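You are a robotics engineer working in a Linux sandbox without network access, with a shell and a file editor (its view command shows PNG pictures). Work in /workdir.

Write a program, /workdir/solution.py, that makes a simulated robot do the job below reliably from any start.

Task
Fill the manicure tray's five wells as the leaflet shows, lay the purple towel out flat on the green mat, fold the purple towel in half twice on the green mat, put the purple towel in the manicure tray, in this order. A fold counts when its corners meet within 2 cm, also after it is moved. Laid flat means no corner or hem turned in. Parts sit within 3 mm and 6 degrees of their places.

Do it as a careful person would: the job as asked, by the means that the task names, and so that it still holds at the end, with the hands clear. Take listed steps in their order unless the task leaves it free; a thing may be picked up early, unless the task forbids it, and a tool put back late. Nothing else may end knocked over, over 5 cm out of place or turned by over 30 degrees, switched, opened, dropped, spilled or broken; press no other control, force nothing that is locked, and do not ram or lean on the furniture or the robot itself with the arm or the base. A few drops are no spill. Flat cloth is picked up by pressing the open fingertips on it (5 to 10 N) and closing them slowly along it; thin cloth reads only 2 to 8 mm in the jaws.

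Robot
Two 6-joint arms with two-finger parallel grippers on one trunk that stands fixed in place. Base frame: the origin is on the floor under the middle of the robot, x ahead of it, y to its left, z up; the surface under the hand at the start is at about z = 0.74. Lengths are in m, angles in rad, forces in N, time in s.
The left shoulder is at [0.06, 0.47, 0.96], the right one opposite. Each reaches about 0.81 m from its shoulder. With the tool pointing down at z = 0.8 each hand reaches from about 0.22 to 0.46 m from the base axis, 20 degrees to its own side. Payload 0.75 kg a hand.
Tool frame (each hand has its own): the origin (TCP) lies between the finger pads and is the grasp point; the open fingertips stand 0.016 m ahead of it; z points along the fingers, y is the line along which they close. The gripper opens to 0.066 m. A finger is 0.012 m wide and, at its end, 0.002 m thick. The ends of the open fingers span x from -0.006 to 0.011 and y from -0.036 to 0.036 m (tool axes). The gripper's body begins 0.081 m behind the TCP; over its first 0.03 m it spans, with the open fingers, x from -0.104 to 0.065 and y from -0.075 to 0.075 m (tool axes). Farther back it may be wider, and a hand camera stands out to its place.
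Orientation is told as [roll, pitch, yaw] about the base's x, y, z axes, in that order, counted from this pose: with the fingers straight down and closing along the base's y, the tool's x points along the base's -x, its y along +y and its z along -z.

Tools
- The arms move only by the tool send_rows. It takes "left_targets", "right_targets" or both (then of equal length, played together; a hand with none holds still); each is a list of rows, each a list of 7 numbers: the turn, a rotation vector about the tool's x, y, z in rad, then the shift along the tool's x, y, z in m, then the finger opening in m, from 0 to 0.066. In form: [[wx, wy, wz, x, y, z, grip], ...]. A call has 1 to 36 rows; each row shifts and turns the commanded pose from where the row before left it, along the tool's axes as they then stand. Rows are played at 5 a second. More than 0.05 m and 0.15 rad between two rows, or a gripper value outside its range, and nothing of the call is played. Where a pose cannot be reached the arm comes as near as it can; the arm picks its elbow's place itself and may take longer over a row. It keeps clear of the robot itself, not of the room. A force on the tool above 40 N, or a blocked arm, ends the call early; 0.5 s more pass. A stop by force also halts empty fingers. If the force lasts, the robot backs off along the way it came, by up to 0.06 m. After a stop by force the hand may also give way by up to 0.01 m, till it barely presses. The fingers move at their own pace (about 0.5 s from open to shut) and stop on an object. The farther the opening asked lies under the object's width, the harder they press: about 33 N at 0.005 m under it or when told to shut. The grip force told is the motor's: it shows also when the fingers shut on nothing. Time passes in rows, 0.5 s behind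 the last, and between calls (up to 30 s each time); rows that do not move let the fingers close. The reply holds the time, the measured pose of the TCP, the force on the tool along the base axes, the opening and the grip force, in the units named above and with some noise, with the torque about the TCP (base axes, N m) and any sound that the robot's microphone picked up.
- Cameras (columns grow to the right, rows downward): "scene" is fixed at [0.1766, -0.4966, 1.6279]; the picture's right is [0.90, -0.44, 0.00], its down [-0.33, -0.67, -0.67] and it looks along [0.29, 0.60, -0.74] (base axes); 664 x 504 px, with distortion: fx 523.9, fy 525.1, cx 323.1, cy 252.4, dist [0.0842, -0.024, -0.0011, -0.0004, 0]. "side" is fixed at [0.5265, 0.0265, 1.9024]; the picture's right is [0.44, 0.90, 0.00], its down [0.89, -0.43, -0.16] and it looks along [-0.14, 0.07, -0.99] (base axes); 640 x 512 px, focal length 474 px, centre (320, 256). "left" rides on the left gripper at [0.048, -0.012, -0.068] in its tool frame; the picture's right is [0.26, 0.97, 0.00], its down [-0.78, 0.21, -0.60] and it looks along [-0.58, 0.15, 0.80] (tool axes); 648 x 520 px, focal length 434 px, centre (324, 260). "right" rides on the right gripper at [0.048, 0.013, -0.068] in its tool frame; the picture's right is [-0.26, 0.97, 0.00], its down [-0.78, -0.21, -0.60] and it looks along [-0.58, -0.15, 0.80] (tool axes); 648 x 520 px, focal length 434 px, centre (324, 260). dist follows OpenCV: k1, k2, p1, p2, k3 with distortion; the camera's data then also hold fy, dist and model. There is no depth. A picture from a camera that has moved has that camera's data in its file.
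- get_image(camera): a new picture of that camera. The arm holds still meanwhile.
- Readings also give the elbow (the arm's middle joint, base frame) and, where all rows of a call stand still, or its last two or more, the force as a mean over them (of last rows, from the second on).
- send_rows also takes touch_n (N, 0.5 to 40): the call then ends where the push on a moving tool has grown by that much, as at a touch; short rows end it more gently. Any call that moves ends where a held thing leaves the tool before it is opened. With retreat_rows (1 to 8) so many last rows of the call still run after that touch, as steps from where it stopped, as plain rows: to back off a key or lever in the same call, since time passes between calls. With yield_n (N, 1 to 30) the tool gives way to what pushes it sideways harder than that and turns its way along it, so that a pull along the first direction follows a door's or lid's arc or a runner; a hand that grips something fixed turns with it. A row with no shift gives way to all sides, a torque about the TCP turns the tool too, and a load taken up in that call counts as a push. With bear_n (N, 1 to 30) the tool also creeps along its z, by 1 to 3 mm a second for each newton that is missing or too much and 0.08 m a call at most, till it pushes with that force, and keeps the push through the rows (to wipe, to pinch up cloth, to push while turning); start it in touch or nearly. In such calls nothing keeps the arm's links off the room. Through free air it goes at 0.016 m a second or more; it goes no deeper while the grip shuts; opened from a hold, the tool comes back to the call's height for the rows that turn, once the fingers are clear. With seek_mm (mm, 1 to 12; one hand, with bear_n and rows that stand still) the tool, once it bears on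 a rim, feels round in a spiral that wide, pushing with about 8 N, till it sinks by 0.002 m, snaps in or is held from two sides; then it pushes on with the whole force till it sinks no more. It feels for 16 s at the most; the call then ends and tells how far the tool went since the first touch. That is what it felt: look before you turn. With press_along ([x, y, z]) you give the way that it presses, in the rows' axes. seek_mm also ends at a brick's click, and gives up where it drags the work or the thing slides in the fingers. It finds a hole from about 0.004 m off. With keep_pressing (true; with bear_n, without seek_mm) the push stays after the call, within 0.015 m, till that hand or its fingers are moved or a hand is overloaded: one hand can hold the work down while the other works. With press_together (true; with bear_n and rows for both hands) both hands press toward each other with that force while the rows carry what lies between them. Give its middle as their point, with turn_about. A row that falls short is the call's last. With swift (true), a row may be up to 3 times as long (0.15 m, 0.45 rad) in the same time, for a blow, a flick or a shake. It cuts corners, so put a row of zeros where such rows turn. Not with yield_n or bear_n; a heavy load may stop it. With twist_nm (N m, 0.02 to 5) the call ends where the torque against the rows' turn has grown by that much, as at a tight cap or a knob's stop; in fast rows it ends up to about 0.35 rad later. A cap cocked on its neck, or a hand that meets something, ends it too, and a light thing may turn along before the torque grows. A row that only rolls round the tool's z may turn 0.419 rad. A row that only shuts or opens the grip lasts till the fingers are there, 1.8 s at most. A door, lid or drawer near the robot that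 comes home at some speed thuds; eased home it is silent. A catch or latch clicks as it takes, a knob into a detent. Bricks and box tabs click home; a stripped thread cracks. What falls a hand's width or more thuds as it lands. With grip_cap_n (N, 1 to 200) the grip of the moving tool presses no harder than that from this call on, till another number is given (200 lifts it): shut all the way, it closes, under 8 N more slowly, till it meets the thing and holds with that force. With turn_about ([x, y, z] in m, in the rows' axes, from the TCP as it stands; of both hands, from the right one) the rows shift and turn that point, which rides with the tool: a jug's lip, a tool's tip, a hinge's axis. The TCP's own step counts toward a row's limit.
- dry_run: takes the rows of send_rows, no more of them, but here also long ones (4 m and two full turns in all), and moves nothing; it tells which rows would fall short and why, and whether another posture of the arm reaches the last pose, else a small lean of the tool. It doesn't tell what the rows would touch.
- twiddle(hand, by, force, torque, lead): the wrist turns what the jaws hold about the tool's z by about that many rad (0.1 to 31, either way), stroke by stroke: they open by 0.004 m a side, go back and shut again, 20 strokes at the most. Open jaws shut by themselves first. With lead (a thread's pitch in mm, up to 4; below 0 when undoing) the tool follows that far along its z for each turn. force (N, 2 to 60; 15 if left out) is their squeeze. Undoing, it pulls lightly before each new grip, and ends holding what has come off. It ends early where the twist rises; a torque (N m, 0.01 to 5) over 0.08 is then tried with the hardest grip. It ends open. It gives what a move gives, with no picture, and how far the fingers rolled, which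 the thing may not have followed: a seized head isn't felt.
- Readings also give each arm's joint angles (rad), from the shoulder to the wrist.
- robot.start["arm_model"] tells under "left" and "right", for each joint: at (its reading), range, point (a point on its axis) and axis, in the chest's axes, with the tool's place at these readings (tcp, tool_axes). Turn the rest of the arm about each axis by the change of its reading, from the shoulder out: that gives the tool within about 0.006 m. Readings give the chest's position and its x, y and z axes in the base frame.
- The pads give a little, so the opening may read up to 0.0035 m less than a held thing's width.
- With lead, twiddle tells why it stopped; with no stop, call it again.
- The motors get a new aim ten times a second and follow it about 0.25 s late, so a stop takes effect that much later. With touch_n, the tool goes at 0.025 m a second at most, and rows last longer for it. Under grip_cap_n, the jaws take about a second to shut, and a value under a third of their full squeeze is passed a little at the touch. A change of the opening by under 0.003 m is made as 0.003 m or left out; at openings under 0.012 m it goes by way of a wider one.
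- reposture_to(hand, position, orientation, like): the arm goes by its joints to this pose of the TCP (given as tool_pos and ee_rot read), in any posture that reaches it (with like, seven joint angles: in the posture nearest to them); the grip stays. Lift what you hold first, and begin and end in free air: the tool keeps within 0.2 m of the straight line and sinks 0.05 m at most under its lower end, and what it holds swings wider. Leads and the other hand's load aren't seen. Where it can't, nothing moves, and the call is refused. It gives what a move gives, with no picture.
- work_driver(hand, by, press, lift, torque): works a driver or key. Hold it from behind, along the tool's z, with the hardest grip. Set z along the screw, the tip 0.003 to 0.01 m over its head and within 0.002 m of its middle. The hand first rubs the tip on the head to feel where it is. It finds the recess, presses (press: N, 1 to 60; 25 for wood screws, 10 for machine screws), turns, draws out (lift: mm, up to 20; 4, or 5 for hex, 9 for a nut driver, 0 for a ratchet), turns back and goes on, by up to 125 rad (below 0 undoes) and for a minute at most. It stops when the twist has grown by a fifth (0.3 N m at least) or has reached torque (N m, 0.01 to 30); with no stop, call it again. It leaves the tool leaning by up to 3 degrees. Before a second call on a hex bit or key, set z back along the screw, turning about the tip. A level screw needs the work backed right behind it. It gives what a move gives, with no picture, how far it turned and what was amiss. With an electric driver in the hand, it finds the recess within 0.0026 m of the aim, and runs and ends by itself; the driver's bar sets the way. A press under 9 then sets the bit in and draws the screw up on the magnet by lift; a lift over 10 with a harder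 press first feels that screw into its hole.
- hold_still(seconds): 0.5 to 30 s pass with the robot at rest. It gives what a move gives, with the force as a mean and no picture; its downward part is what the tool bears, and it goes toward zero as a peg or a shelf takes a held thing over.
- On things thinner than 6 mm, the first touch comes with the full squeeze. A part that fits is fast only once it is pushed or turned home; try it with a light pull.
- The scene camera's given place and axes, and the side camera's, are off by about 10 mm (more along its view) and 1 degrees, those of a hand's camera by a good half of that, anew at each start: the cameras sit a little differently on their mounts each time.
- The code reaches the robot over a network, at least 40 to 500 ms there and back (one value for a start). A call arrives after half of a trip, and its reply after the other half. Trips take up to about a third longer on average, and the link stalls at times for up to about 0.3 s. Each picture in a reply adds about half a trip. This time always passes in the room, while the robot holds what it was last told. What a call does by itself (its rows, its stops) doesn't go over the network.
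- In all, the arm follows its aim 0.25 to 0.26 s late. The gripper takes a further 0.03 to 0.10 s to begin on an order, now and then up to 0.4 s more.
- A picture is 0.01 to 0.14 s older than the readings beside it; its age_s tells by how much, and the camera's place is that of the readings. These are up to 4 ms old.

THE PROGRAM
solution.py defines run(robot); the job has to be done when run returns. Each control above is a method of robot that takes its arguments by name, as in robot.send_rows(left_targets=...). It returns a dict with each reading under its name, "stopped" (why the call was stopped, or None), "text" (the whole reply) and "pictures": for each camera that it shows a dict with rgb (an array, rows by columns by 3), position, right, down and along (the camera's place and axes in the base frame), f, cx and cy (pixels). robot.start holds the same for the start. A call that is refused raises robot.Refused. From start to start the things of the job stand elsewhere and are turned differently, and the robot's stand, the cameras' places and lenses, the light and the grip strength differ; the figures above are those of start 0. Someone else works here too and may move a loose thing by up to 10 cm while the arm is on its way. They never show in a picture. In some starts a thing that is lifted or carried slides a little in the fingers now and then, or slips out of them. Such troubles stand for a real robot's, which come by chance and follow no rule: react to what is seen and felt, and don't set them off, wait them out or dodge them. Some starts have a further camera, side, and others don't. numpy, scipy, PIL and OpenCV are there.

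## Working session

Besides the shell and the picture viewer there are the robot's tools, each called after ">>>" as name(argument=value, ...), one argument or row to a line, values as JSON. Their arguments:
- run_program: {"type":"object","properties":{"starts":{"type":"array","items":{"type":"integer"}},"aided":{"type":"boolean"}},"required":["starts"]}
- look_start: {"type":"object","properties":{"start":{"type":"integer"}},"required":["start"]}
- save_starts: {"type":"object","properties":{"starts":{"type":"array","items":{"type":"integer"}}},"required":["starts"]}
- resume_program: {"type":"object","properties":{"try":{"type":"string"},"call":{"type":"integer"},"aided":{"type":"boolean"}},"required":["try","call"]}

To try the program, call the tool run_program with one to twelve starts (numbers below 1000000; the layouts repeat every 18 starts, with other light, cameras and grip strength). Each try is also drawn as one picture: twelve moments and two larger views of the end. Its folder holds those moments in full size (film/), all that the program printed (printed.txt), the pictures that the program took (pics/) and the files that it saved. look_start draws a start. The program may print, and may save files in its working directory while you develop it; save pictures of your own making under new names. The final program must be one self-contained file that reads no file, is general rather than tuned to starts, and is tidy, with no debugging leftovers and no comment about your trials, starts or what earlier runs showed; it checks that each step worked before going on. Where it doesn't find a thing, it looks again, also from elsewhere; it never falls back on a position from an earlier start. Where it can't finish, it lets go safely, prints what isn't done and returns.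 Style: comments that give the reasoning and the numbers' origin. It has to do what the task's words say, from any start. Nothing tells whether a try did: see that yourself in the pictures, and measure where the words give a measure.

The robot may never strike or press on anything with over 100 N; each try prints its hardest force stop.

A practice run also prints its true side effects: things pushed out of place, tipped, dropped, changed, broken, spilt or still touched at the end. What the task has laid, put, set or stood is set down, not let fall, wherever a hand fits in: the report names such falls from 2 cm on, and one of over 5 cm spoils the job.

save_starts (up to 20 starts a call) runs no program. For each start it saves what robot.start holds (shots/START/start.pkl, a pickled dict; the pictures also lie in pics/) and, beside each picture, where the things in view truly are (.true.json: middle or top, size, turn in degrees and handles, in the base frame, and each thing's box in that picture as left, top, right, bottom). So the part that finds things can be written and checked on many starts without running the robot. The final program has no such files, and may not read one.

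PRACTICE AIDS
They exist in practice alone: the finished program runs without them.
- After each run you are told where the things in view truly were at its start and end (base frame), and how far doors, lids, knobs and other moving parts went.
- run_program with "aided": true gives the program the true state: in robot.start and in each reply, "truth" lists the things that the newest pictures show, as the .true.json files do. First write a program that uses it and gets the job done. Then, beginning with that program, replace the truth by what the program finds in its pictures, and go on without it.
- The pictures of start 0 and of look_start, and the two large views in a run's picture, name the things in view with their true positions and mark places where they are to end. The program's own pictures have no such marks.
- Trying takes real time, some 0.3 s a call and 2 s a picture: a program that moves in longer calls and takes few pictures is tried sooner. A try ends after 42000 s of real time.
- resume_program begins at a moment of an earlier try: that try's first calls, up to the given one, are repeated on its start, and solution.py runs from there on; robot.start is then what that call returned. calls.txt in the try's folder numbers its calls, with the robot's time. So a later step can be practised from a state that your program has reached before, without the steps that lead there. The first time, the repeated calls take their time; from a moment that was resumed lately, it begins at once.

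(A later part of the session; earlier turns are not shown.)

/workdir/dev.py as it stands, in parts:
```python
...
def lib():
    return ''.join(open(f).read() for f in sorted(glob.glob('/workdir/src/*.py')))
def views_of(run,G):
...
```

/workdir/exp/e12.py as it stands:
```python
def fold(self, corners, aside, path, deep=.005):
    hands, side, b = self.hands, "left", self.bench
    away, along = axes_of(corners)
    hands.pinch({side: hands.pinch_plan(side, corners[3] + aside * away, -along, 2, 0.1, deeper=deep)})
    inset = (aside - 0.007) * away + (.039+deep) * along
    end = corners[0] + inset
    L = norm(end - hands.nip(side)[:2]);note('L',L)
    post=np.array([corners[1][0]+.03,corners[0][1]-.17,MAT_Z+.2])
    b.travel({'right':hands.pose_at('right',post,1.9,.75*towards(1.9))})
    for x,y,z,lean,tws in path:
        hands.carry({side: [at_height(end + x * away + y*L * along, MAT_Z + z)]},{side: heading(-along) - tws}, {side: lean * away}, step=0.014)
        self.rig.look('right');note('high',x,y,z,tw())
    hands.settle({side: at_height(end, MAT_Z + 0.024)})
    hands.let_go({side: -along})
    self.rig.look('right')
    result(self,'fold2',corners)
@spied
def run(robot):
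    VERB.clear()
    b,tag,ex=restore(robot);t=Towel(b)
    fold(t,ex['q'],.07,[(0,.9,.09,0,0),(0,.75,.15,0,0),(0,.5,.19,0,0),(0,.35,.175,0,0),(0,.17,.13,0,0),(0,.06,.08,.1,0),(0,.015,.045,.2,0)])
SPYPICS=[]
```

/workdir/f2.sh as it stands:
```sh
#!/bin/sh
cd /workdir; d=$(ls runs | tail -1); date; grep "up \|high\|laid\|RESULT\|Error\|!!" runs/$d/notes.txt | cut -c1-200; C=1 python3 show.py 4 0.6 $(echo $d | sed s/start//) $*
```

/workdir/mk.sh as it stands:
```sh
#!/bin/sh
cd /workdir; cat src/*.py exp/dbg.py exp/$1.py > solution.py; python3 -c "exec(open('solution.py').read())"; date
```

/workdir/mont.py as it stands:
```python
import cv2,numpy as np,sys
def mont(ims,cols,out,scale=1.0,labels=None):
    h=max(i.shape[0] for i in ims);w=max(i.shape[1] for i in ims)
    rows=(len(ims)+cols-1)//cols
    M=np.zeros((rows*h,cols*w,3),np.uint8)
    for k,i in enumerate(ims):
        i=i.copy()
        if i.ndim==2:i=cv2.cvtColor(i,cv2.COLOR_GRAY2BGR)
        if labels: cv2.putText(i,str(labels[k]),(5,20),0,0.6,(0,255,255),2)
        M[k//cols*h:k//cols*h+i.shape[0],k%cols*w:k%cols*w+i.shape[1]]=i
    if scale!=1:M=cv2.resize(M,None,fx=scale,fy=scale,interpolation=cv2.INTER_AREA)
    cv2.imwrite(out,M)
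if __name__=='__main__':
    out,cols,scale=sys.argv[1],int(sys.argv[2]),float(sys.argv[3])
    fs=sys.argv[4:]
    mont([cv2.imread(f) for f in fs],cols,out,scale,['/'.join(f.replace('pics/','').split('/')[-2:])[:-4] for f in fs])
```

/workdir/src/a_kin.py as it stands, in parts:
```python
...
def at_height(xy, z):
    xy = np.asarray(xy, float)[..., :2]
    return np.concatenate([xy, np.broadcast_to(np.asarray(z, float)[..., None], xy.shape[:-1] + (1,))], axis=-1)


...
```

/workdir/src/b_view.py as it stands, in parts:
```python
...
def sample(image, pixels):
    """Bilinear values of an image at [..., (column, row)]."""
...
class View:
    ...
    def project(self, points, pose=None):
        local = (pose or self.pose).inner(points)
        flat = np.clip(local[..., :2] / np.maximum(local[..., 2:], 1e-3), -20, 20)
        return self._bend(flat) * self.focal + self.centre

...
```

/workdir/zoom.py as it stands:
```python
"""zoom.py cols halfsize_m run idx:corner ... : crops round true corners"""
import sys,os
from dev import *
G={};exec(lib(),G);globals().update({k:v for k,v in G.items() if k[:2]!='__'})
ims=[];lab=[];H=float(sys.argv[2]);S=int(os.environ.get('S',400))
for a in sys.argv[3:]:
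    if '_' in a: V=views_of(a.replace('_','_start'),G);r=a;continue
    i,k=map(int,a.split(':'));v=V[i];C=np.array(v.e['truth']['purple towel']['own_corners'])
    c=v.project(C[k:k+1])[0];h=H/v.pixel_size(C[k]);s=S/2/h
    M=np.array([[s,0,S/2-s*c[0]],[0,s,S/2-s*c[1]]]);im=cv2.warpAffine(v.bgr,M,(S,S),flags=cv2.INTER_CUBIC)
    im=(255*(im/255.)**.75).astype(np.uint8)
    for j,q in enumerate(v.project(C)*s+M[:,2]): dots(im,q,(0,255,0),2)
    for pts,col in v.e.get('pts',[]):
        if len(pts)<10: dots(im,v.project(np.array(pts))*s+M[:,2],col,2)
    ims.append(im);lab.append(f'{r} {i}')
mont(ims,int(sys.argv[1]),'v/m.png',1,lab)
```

>>> resume_program(
  try="043_start27",
  call=562,
  aided=true,
)

```text
start 27: the program ran to its end; ended at 1098 s after 34 calls; force stops 0; side effects: none; picture: runs/050_start27/film.png
truly, at the start (base frame, m): manicure tray middle [0.643, 0.477, 0.751], turned 88.0 degrees; red polish bottle middle [0.306, 0.2, 0.775], turned 3.0 degrees; remover bottle middle [0.329, 0.36, 0.789], turned 120.0 degrees; cuticle cream jar middle [0.427, 0.437, 0.76], turned -6.0 degrees; pink polish bottle middle [0.309, -0.164, 0.775], turned -20.0 degrees; nail buffer block middle [0.462, -0.227, 0.785], turned 54.0 degrees; purple towel middle [0.57, -0.345, 0.762], its own corners [[0.508, -0.251, 0.743], [0.527, -0.393, 0.743], [0.651, -0.448, 0.743], [0.59, -0.195, 0.743]], 29% lying open; green mat top [0.511, 0.07, 0.743], turned 90.0 degrees; manicure tray top [0.642, 0.446, 0.746], turned 178.0 degrees
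truly, at the end (base frame, m): manicure tray middle [0.643, 0.476, 0.751], turned 88.0 degrees; red polish bottle middle [0.702, 0.577, 0.783], turned -4.0 degrees; remover bottle middle [0.546, 0.583, 0.797], turned -2.0 degrees; cuticle cream jar middle [0.65, 0.579, 0.768], turned -114.0 degrees; pink polish bottle middle [0.75, 0.576, 0.783], turned -1.0 degrees; nail buffer block middle [0.597, 0.581, 0.793], turned 177.0 degrees; purple towel middle [0.424, -0.018, 0.756], its own corners [[0.357, -0.111, 0.746], [0.373, -0.109, 0.769], [0.368, -0.134, 0.758], [0.35, -0.105, 0.748]], 26% lying open; green mat top [0.511, 0.07, 0.743], turned 90.0 degrees; manicure tray top [0.642, 0.445, 0.746], turned 178.0 degrees; white round bead middle [0.506, -0.54, 0.753], turned -90.0 degrees; gold flat bead middle [0.556, -0.54, 0.75], turned -90.0 degrees; black round bead middle [0.506, -0.59, 0.753], turned -90.0 degrees; red round bead middle [0.556, -0.59, 0.753], turned -90.0 degrees; purple round bead middle [0.456, -0.59, 0.753], turned -90.0 degrees; charm pin middle [0.526, -0.69, 0.813], turned -90.0 degrees; manicure tray leaflet middle [0.853, 0.007, 0.873], turned -88.0 degrees
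[34 1098s v10] end real 90 cpu 2 MB 130
```

```bash
cd /workdir && ./f2.sh 2:10
```

```text
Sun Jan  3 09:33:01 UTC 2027
[13 1076s v2]    up l w7.5 nip[415 255  33] miss[ 7 -5 17] 
[16 1081s v3] high 0 0.9 0.09 357,-111,6 369,259,68 350,251,87 350,-105,10 open 0.44 top 102
[18 1083s v4] high 0 0.75 0.15 357,-111,6 376,216,138 352,203,158 350,-105,10 open 0.39 top 166
[20 1085s v5] high 0 0.5 0.19 357,-111,6 369,129,180 351,118,198 350,-105,10 open 0.29 top 211
[22 1086s v6] high 0 0.35 0.175 357,-111,6 370,83,165 350,70,185 350,-105,10 open 0.27 top 198
[24 1088s v7] high 0 0.17 0.13 357,-111,6 369,23,121 349,11,140 350,-105,10 open 0.25 top 157
[26 1090s v8] high 0 0.06 0.08 357,-111,6 359,-25,61 345,-33,72 350,-105,10 open 0.25 top 105
[28 1092s v9] high 0 0.015 0.045 357,-111,6 360,-65,37 348,-71,37 350,-105,8 open 0.25 top 75
[30 1093s v9]    laid l w6.9 nip[414 -67  26] miss[0 0 1] 
[34 1098s v10] RESULT fold2 A 7,-6 B 5,25 B-A 17,-13 SPREAD 34 | 6,2,6 -1,8,8 17,-21,18 22,4,29 | 143,2 139,395 3,400 turn 0
```

View /workdir/v/m.png

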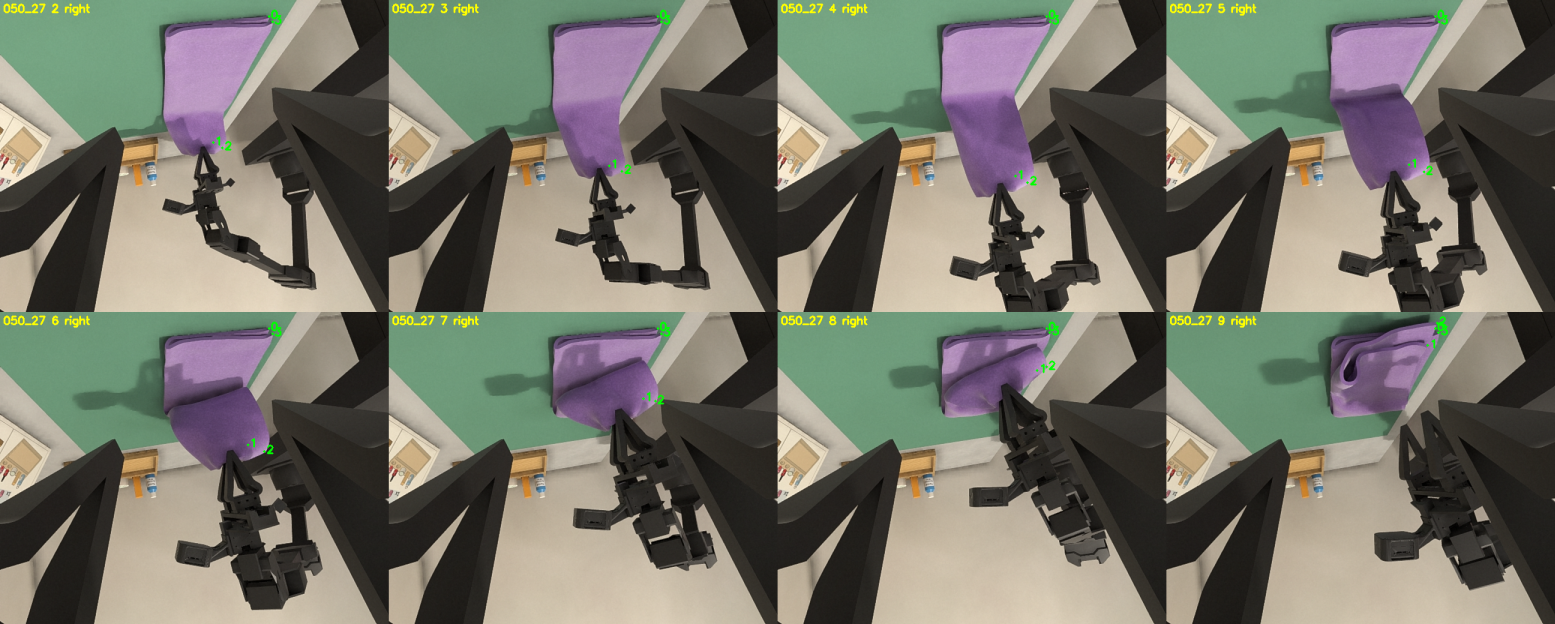

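```bash
cd /workdir && cat > rect.py <<'E'
"""rect.py cols run idx ... : top-down rectified views of the packet"""
import sys,os
from dev import *
G={};exec(lib(),G);globals().update({k:v for k,v in G.items() if k[:2]!='__'})
ims=[];lab=[]
for a in sys.argv[2:]:
    if '_' in a: V=views_of(a.replace('_','_start'),G);r=a;continue
    v=V[int(a)];c=v.e['pts'][0][0].mean(0)[:2] if 'pts' in v.e else np.array(v.e['truth']['purple towel']['centre'][:2])
    s=np.arange(.15,-.15,-.0008);X,Y=np.meshgrid(c[0]+s[25:-25],c[1]+s,indexing='ij')
    im=sample(v.bgr,v.project(at_height(np.stack([X,Y],-1),.74+float(os.environ.get('Z',.02)))))
    ims.append((255*(im/255)**.8).astype(np.uint8));lab.append(f'{r} {a}')
mont(ims,int(sys.argv[1]),'v/m.png',1,lab)
E
python3 rect.py 5 043_18 136 143 149 043_19 136 145 151 224 233 239 043_24 142 151 157 043_27 133 138 144 043_33 139 148 154 043_31 166 224
```

```text
(no output)
```

View /workdir/v/m.png

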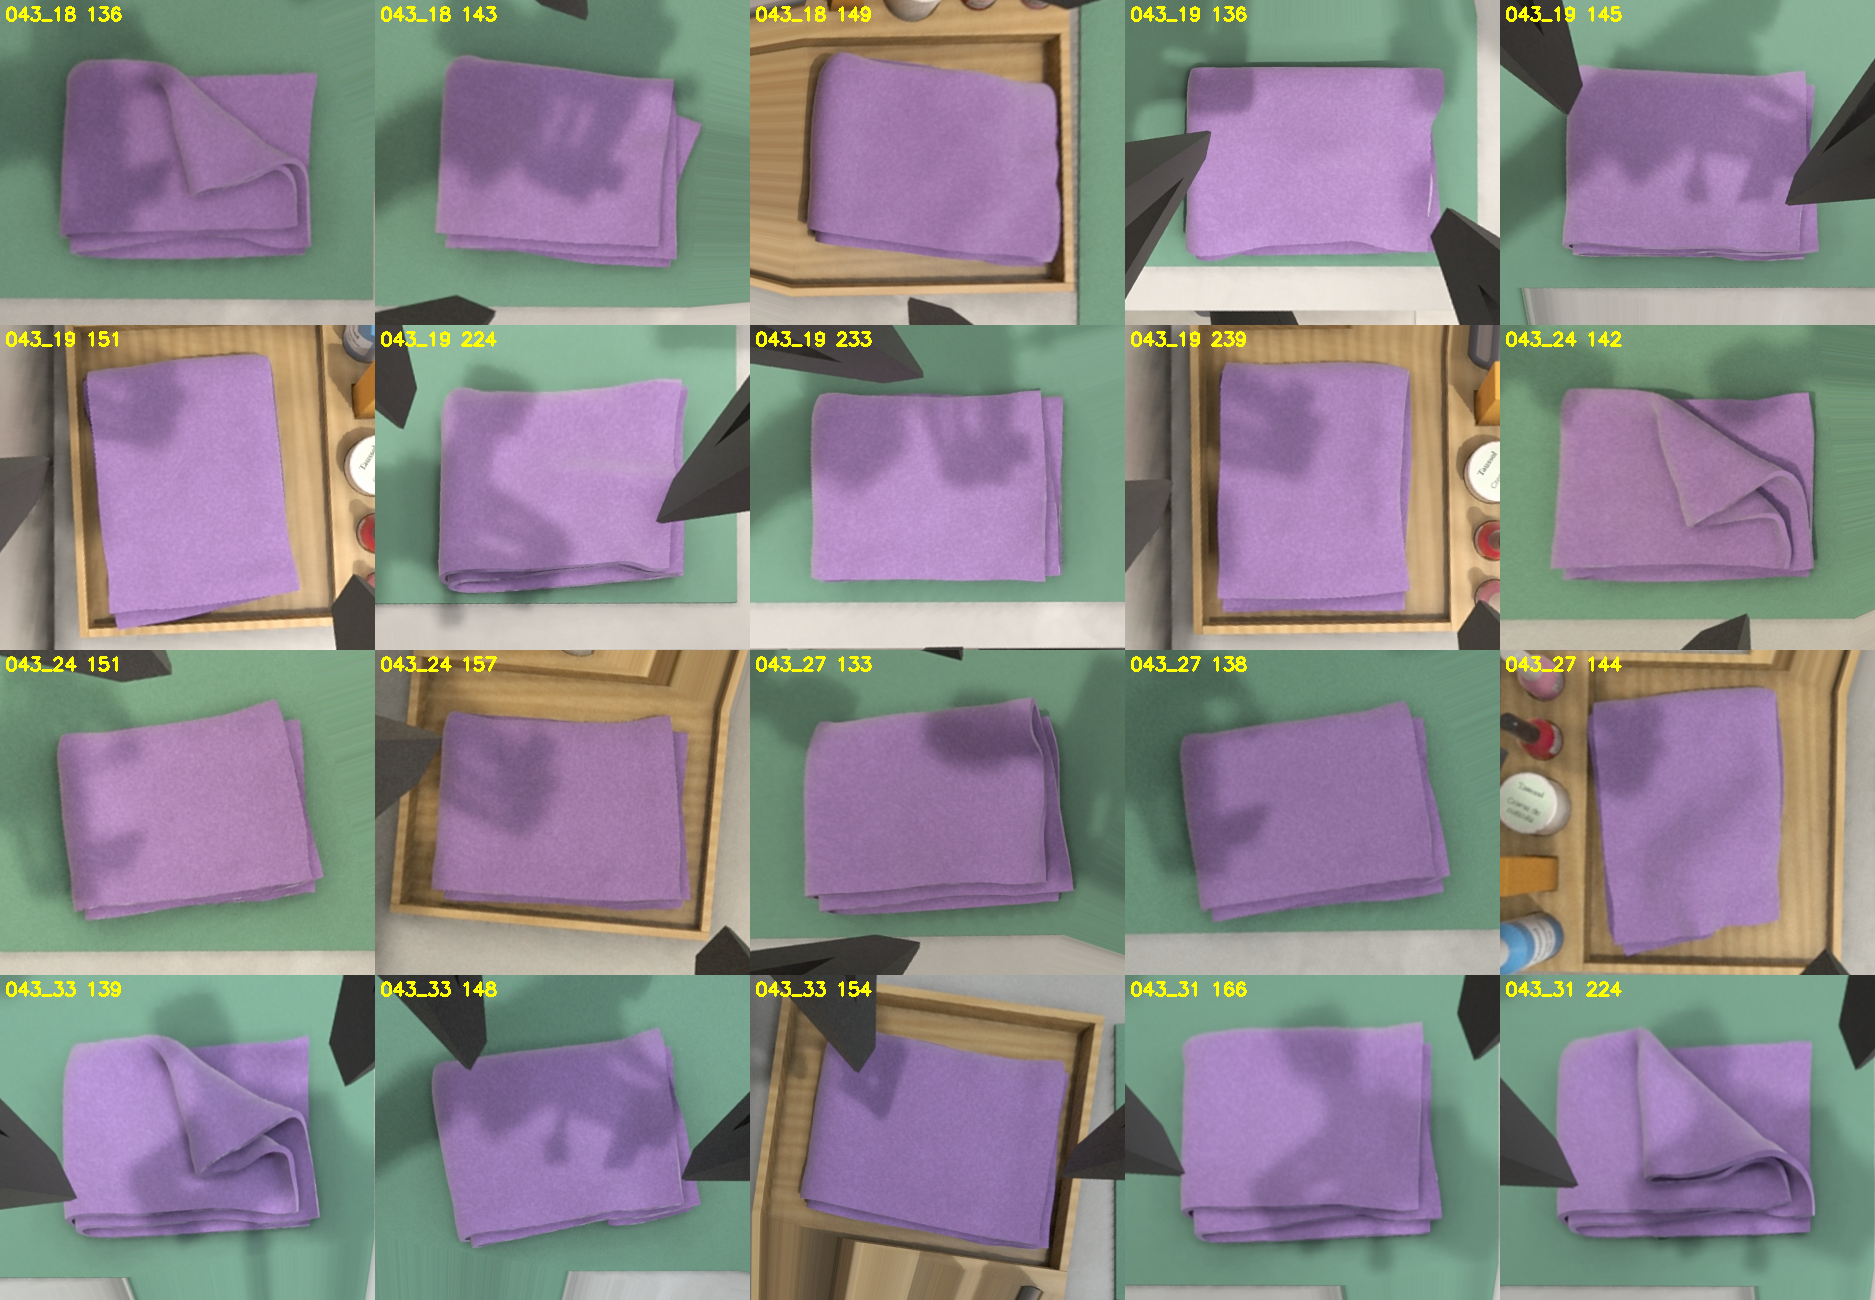

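```bash
cd /workdir && sed -i "s/{side: lean \* away}/{side: lean * along}/; s/^    fold(t,ex.*/    fold(t,ex['q'],.055,[(0,.93,.055,.4,0),(0,.8,.075,.8,0),(0.005,.6,.10,.8,0),(0.01,.45,.135,.6,0),(0.01,.33,.165,.4,0),(0.01,.17,.13,.2,0),(0.005,.06,.08,0,0),(0,.015,.045,0,0)])/" exp/e12.py && ./mk.sh e12
```

```text
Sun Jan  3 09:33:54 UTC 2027
```

>>> resume_program(
  try="043_start27",
  call=562,
  aided=true,
)

```text
start 27: the program ran to its end; ended at 1099 s after 36 calls; force stops 0; side effects: none; picture: runs/051_start27/film.png
truly, at the start (base frame, m): manicure tray middle [0.643, 0.477, 0.751], turned 88.0 degrees; red polish bottle middle [0.306, 0.2, 0.775], turned 3.0 degrees; remover bottle middle [0.329, 0.36, 0.789], turned 120.0 degrees; cuticle cream jar middle [0.427, 0.437, 0.76], turned -6.0 degrees; pink polish bottle middle [0.309, -0.164, 0.775], turned -20.0 degrees; nail buffer block middle [0.462, -0.227, 0.785], turned 54.0 degrees; purple towel middle [0.57, -0.345, 0.762], its own corners [[0.508, -0.251, 0.743], [0.527, -0.393, 0.743], [0.651, -0.448, 0.743], [0.59, -0.195, 0.743]], 29% lying open; green mat top [0.511, 0.07, 0.743], turned 90.0 degrees; manicure tray top [0.642, 0.446, 0.746], turned 178.0 degrees
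truly, at the end (base frame, m): manicure tray middle [0.643, 0.476, 0.751], turned 88.0 degrees; red polish bottle middle [0.702, 0.577, 0.783], turned -4.0 degrees; remover bottle middle [0.546, 0.583, 0.797], turned -2.0 degrees; cuticle cream jar middle [0.65, 0.579, 0.768], turned -114.0 degrees; pink polish bottle middle [0.75, 0.576, 0.783], turned -1.0 degrees; nail buffer block middle [0.597, 0.581, 0.793], turned 177.0 degrees; purple towel middle [0.42, -0.009, 0.755], its own corners [[0.355, -0.107, 0.746], [0.36, -0.092, 0.767], [0.354, -0.115, 0.76], [0.348, -0.101, 0.747]], 26% lying open; green mat top [0.511, 0.07, 0.743], turned 90.0 degrees; manicure tray top [0.642, 0.445, 0.746], turned 178.0 degrees; white round bead middle [0.506, -0.54, 0.753], turned -90.0 degrees; gold flat bead middle [0.556, -0.54, 0.75], turned -90.0 degrees; black round bead middle [0.506, -0.59, 0.753], turned -90.0 degrees; red round bead middle [0.556, -0.59, 0.753], turned -90.0 degrees; purple round bead middle [0.456, -0.59, 0.753], turned -90.0 degrees; charm pin middle [0.526, -0.69, 0.813], turned -90.0 degrees
[36 1099s v11] end real 97 cpu 2 MB 131
```

```bash
cd /workdir && ./f2.sh 3:11
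```

```text
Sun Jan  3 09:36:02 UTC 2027
[13 1076s v2]    up l w6.9 nip[399 254  35] miss[ 8 -4 15] 
[16 1081s v3] high 0 0.93 0.055 355,-107,6 363,252,67 347,230,81 349,-102,10 open 0.45 top 83
[18 1083s v4] high 0 0.8 0.075 355,-107,6 365,203,94 349,161,90 349,-102,10 open 0.41 top 96
[20 1084s v5] high 0.005 0.6 0.1 355,-107,6 372,144,111 361,86,98 349,-102,10 open 0.37 top 111
[22 1086s v6] high 0.01 0.45 0.135 355,-107,6 370,103,125 357,56,135 349,-102,10 open 0.33 top 140
[24 1088s v7] high 0.01 0.33 0.165 355,-107,6 369,62,151 352,30,167 349,-102,10 open 0.28 top 171
[26 1090s v8] high 0.01 0.17 0.13 355,-107,6 372,15,124 353,-7,143 349,-102,10 open 0.26 top 151
[28 1092s v9] high 0.005 0.06 0.08 355,-107,6 364,-20,75 351,-30,92 349,-102,10 open 0.26 top 102
[30 1093s v10] high 0 0.015 0.045 355,-107,6 354,-58,46 346,-56,56 349,-102,10 open 0.26 top 78
[32 1095s v10]    laid l w6.3 nip[398 -64  18] miss[ 1 -3  9] 
[36 1099s v11] RESULT fold2 A 7,-6 B 6,23 B-A 5,1 SPREAD 24 | 4,6,6 -3,12,7 3,-2,20 9,21,27 | 143,2 139,395 3,400 turn 0
```

View /workdir/v/m.png

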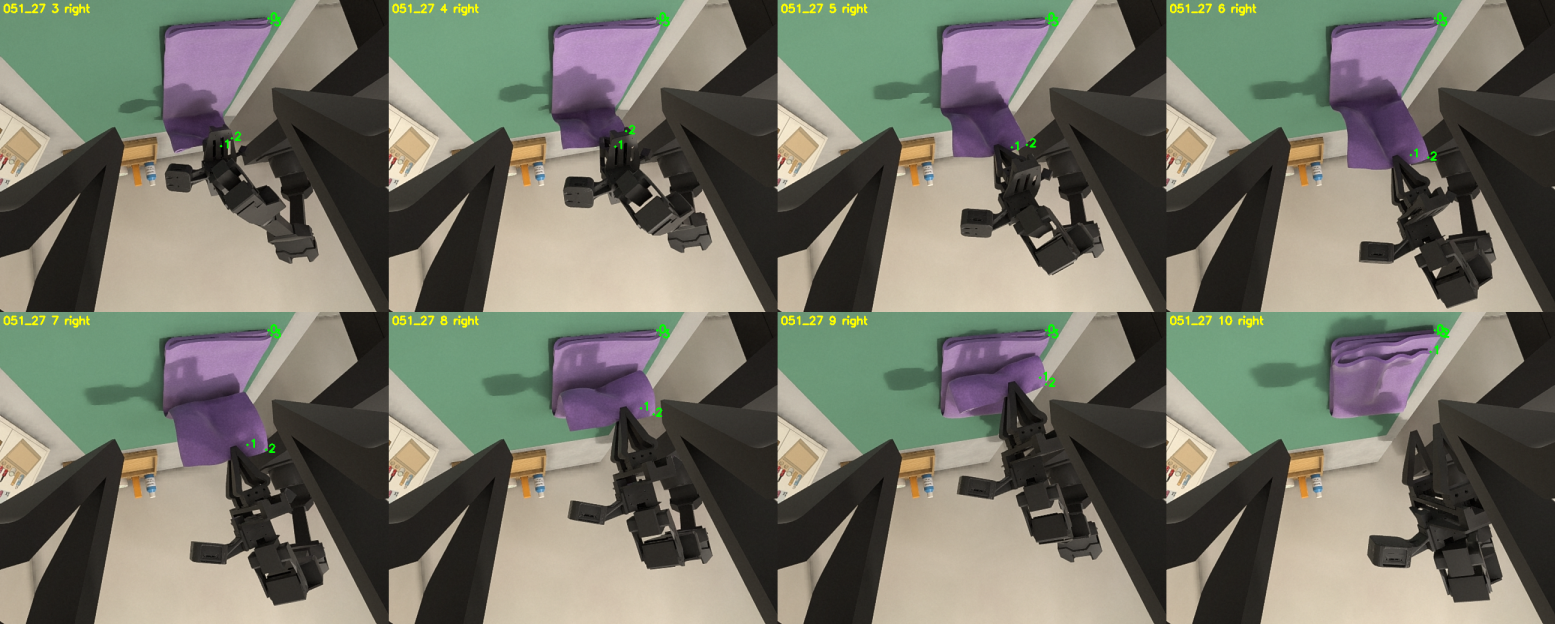

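```bash
cd /workdir && sed -i "s/fold(t,ex\['q'\],.055/fold(t,ex['q'],.043/" exp/e12.py && ./mk.sh e12
```

```text
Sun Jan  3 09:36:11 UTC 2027
```

>>> resume_program(
  try="043_start27",
  call=562,
  aided=true,
)

```text
start 27: the program ran to its end; ended at 1100 s after 37 calls; force stops 0; side effects: none; picture: runs/052_start27/film.png
truly, at the start (base frame, m): manicure tray middle [0.643, 0.477, 0.751], turned 88.0 degrees; red polish bottle middle [0.306, 0.2, 0.775], turned 3.0 degrees; remover bottle middle [0.329, 0.36, 0.789], turned 120.0 degrees; cuticle cream jar middle [0.427, 0.437, 0.76], turned -6.0 degrees; pink polish bottle middle [0.309, -0.164, 0.775], turned -20.0 degrees; nail buffer block middle [0.462, -0.227, 0.785], turned 54.0 degrees; purple towel middle [0.57, -0.345, 0.762], its own corners [[0.508, -0.251, 0.743], [0.527, -0.393, 0.743], [0.651, -0.448, 0.743], [0.59, -0.195, 0.743]], 29% lying open; green mat top [0.511, 0.07, 0.743], turned 90.0 degrees; manicure tray top [0.642, 0.446, 0.746], turned 178.0 degrees
truly, at the end (base frame, m): manicure tray middle [0.643, 0.476, 0.751], turned 88.0 degrees; red polish bottle middle [0.702, 0.577, 0.783], turned -4.0 degrees; remover bottle middle [0.546, 0.583, 0.797], turned -2.0 degrees; cuticle cream jar middle [0.65, 0.579, 0.768], turned -114.0 degrees; pink polish bottle middle [0.75, 0.576, 0.783], turned -1.0 degrees; nail buffer block middle [0.597, 0.581, 0.793], turned 177.0 degrees; purple towel middle [0.416, -0.006, 0.756], its own corners [[0.356, -0.111, 0.746], [0.355, -0.078, 0.77], [0.348, -0.106, 0.763], [0.35, -0.105, 0.747]], 26% lying open; green mat top [0.511, 0.07, 0.743], turned 90.0 degrees; manicure tray top [0.642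, 0.445, 0.746], turned 178.0 degrees; white round bead middle [0.506, -0.54, 0.753], turned -90.0 degrees; gold flat bead middle [0.556, -0.54, 0.75], turned -90.0 degrees; black round bead middle [0.506, -0.59, 0.753], turned -90.0 degrees; red round bead middle [0.556, -0.59, 0.753], turned -90.0 degrees; purple round bead middle [0.456, -0.59, 0.753], turned -90.0 degrees; charm pin middle [0.526, -0.69, 0.813], turned -90.0 degrees
[37 1100s v11] end real 88 cpu 2 MB 132
```

```bash
cd /workdir && ./f2.sh 3:11
```

```text
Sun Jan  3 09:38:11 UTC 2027
[14 1077s v2]    up l w9.0 nip[388 254  35] miss[ 8 -4 14] 
[17 1082s v3] high 0 0.93 0.055 356,-111,6 356,243,67 348,236,78 350,-105,10 open 0.45 top 79
[19 1083s v4] high 0 0.8 0.075 356,-111,6 356,196,91 348,185,99 350,-105,10 open 0.42 top 99
[21 1085s v5] high 0.005 0.6 0.1 356,-111,6 360,137,112 351,126,118 350,-105,10 open 0.36 top 118
[23 1087s v6] high 0.01 0.45 0.135 356,-111,6 364,94,130 356,87,140 350,-105,10 open 0.32 top 142
[25 1088s v7] high 0.01 0.33 0.165 356,-111,6 362,55,155 354,52,166 350,-105,10 open 0.28 top 168
[27 1090s v8] high 0.01 0.17 0.13 356,-111,6 364,6,133 357,6,144 350,-105,10 open 0.26 top 149
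[29 1092s v9] high 0.005 0.06 0.08 356,-111,6 358,-32,88 352,-29,97 350,-105,10 open 0.26 top 101
[31 1094s v10] high 0 0.015 0.045 356,-111,6 349,-50,47 345,-43,53 350,-105,10 open 0.26 top 64
[33 1095s v10]    laid l w8.7 nip[387 -67  27] miss[0 0 0] 
[37 1100s v11] RESULT fold2 A 6,-6 B 7,28 B-A -2,16 SPREAD 33 | 5,2,6 -1,8,7 -3,7,23 4,35,30 | 143,2 139,395 3,400 turn 0
```

View /workdir/v/m.png

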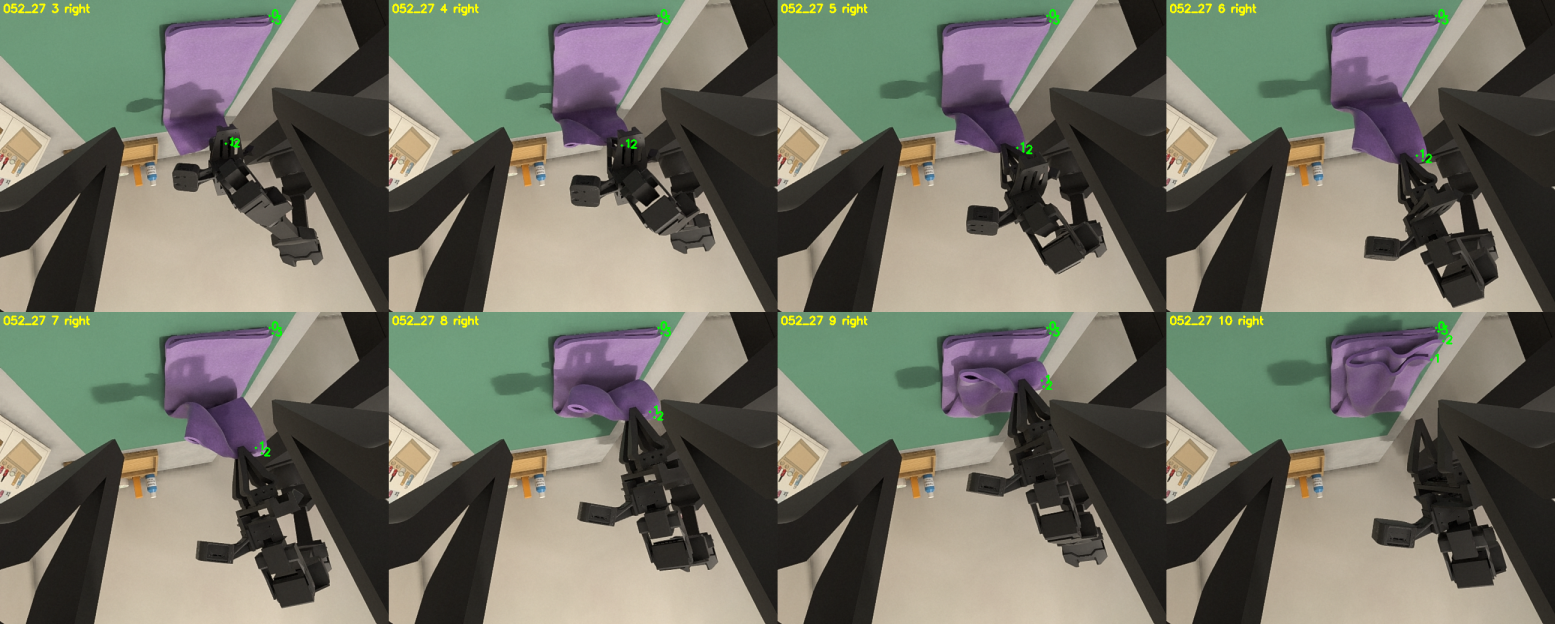

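```bash
cd /workdir && sed -i "s/fold(t,ex\['q'\],.043/fold(t,ex['q'],.068/; s/(0.005,/(0,/g; s/(0.01,/(0,/g" exp/e12.py && ./mk.sh e12
```

```text
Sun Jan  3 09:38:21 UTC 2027
```

>>> resume_program(
  try="043_start27",
  call=562,
  aided=true,
)

```text
start 27: the program ran to its end; ended at 1099 s after 36 calls; force stops 0; side effects: none; picture: runs/053_start27/film.png
truly, at the start (base frame, m): manicure tray middle [0.643, 0.477, 0.751], turned 88.0 degrees; red polish bottle middle [0.306, 0.2, 0.775], turned 3.0 degrees; remover bottle middle [0.329, 0.36, 0.789], turned 120.0 degrees; cuticle cream jar middle [0.427, 0.437, 0.76], turned -6.0 degrees; pink polish bottle middle [0.309, -0.164, 0.775], turned -20.0 degrees; nail buffer block middle [0.462, -0.227, 0.785], turned 54.0 degrees; purple towel middle [0.57, -0.345, 0.762], its own corners [[0.508, -0.251, 0.743], [0.527, -0.393, 0.743], [0.651, -0.448, 0.743], [0.59, -0.195, 0.743]], 29% lying open; green mat top [0.511, 0.07, 0.743], turned 90.0 degrees; manicure tray top [0.642, 0.446, 0.746], turned 178.0 degrees
truly, at the end (base frame, m): manicure tray middle [0.643, 0.476, 0.751], turned 88.0 degrees; red polish bottle middle [0.702, 0.577, 0.783], turned -4.0 degrees; remover bottle middle [0.546, 0.583, 0.797], turned -2.0 degrees; cuticle cream jar middle [0.65, 0.579, 0.768], turned -114.0 degrees; pink polish bottle middle [0.75, 0.576, 0.783], turned -1.0 degrees; nail buffer block middle [0.597, 0.581, 0.793], turned 177.0 degrees; purple towel middle [0.423, -0.012, 0.756], its own corners [[0.354, -0.105, 0.746], [0.372, -0.077, 0.798], [0.37, -0.127, 0.758], [0.348, -0.1, 0.749]], 27% lying open; green mat top [0.511, 0.07, 0.743], turned 90.0 degrees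; manicure tray top [0.642, 0.445, 0.746], turned 178.0 degrees; white round bead middle [0.506, -0.54, 0.753], turned -90.0 degrees; gold flat bead middle [0.556, -0.54, 0.75], turned -90.0 degrees; black round bead middle [0.506, -0.59, 0.753], turned -90.0 degrees; red round bead middle [0.556, -0.59, 0.753], turned -90.0 degrees; purple round bead middle [0.456, -0.59, 0.753], turned -90.0 degrees; charm pin middle [0.526, -0.69, 0.813], turned -90.0 degrees; manicure tray leaflet middle [0.853, 0.007, 0.873], turned -88.0 degrees
[36 1098s v11] end real 95 cpu 2 MB 132
```

```bash
cd /workdir && ./f2.sh 3:11
```

```text
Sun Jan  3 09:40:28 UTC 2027
[13 1076s v2]    up l w7.2 nip[413 255  33] miss[ 8 -5 17] 
[16 1081s v3] high 0 0.93 0.055 356,-109,6 373,268,49 353,254,70 350,-103,10 open 0.45 top 82
[18 1082s v4] high 0 0.8 0.075 356,-109,6 375,226,86 345,188,94 350,-103,10 open 0.41 top 104
[20 1084s v5] high 0 0.6 0.1 356,-109,6 368,157,101 345,129,106 350,-103,10 open 0.36 top 127
[22 1086s v6] high 0 0.45 0.135 356,-109,6 369,115,111 350,99,120 350,-103,10 open 0.33 top 152
[24 1087s v7] high 0 0.33 0.165 356,-109,6 370,74,131 348,61,150 350,-103,10 open 0.28 top 184
[26 1089s v8] high 0 0.17 0.13 356,-109,6 373,25,109 349,11,129 350,-103,10 open 0.26 top 166
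[28 1091s v9] high 0 0.06 0.08 356,-109,6 360,-28,56 345,-56,77 350,-103,10 open 0.26 top 111
[30 1092s v10] high 0 0.015 0.045 356,-109,6 371,-33,45 353,-84,42 350,-103,10 open 0.25 top 83
[32 1094s v10]    laid l w4.2 nip[411 -65  21] miss[ 2 -1  6] 
[36 1098s v11] RESULT fold2 A 6,-5 B 2,50 B-A 20,1 SPREAD 50 | 3,8,6 -3,13,9 19,-14,18 21,36,58 | 143,2 139,395 3,400 turn 0
```

View /workdir/v/m.png

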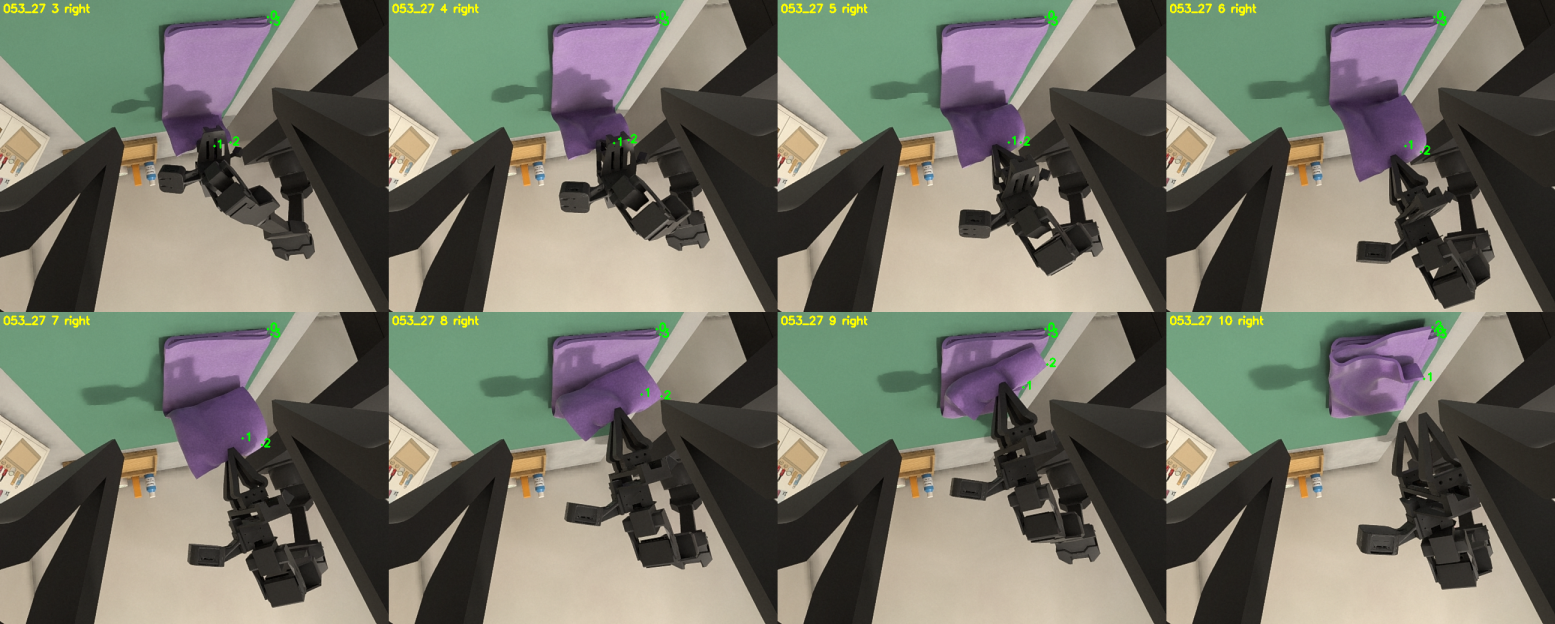

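```bash
cd /workdir && S=320 python3 zoom.py 6 0.045 043_18 138:0 139:0 140:0 145:0 146:0 147:0 043_19 140:0 141:0 142:0 147:0 148:0 149:0 153:0 154:0 155:0 241:0 242:0 243:0 043_24 153:0 154:0 155:0 160:0 161:0 162:0 043_27 140:0 141:0 142:0 147:0 148:0 149:0
```

```text
(no output)
```

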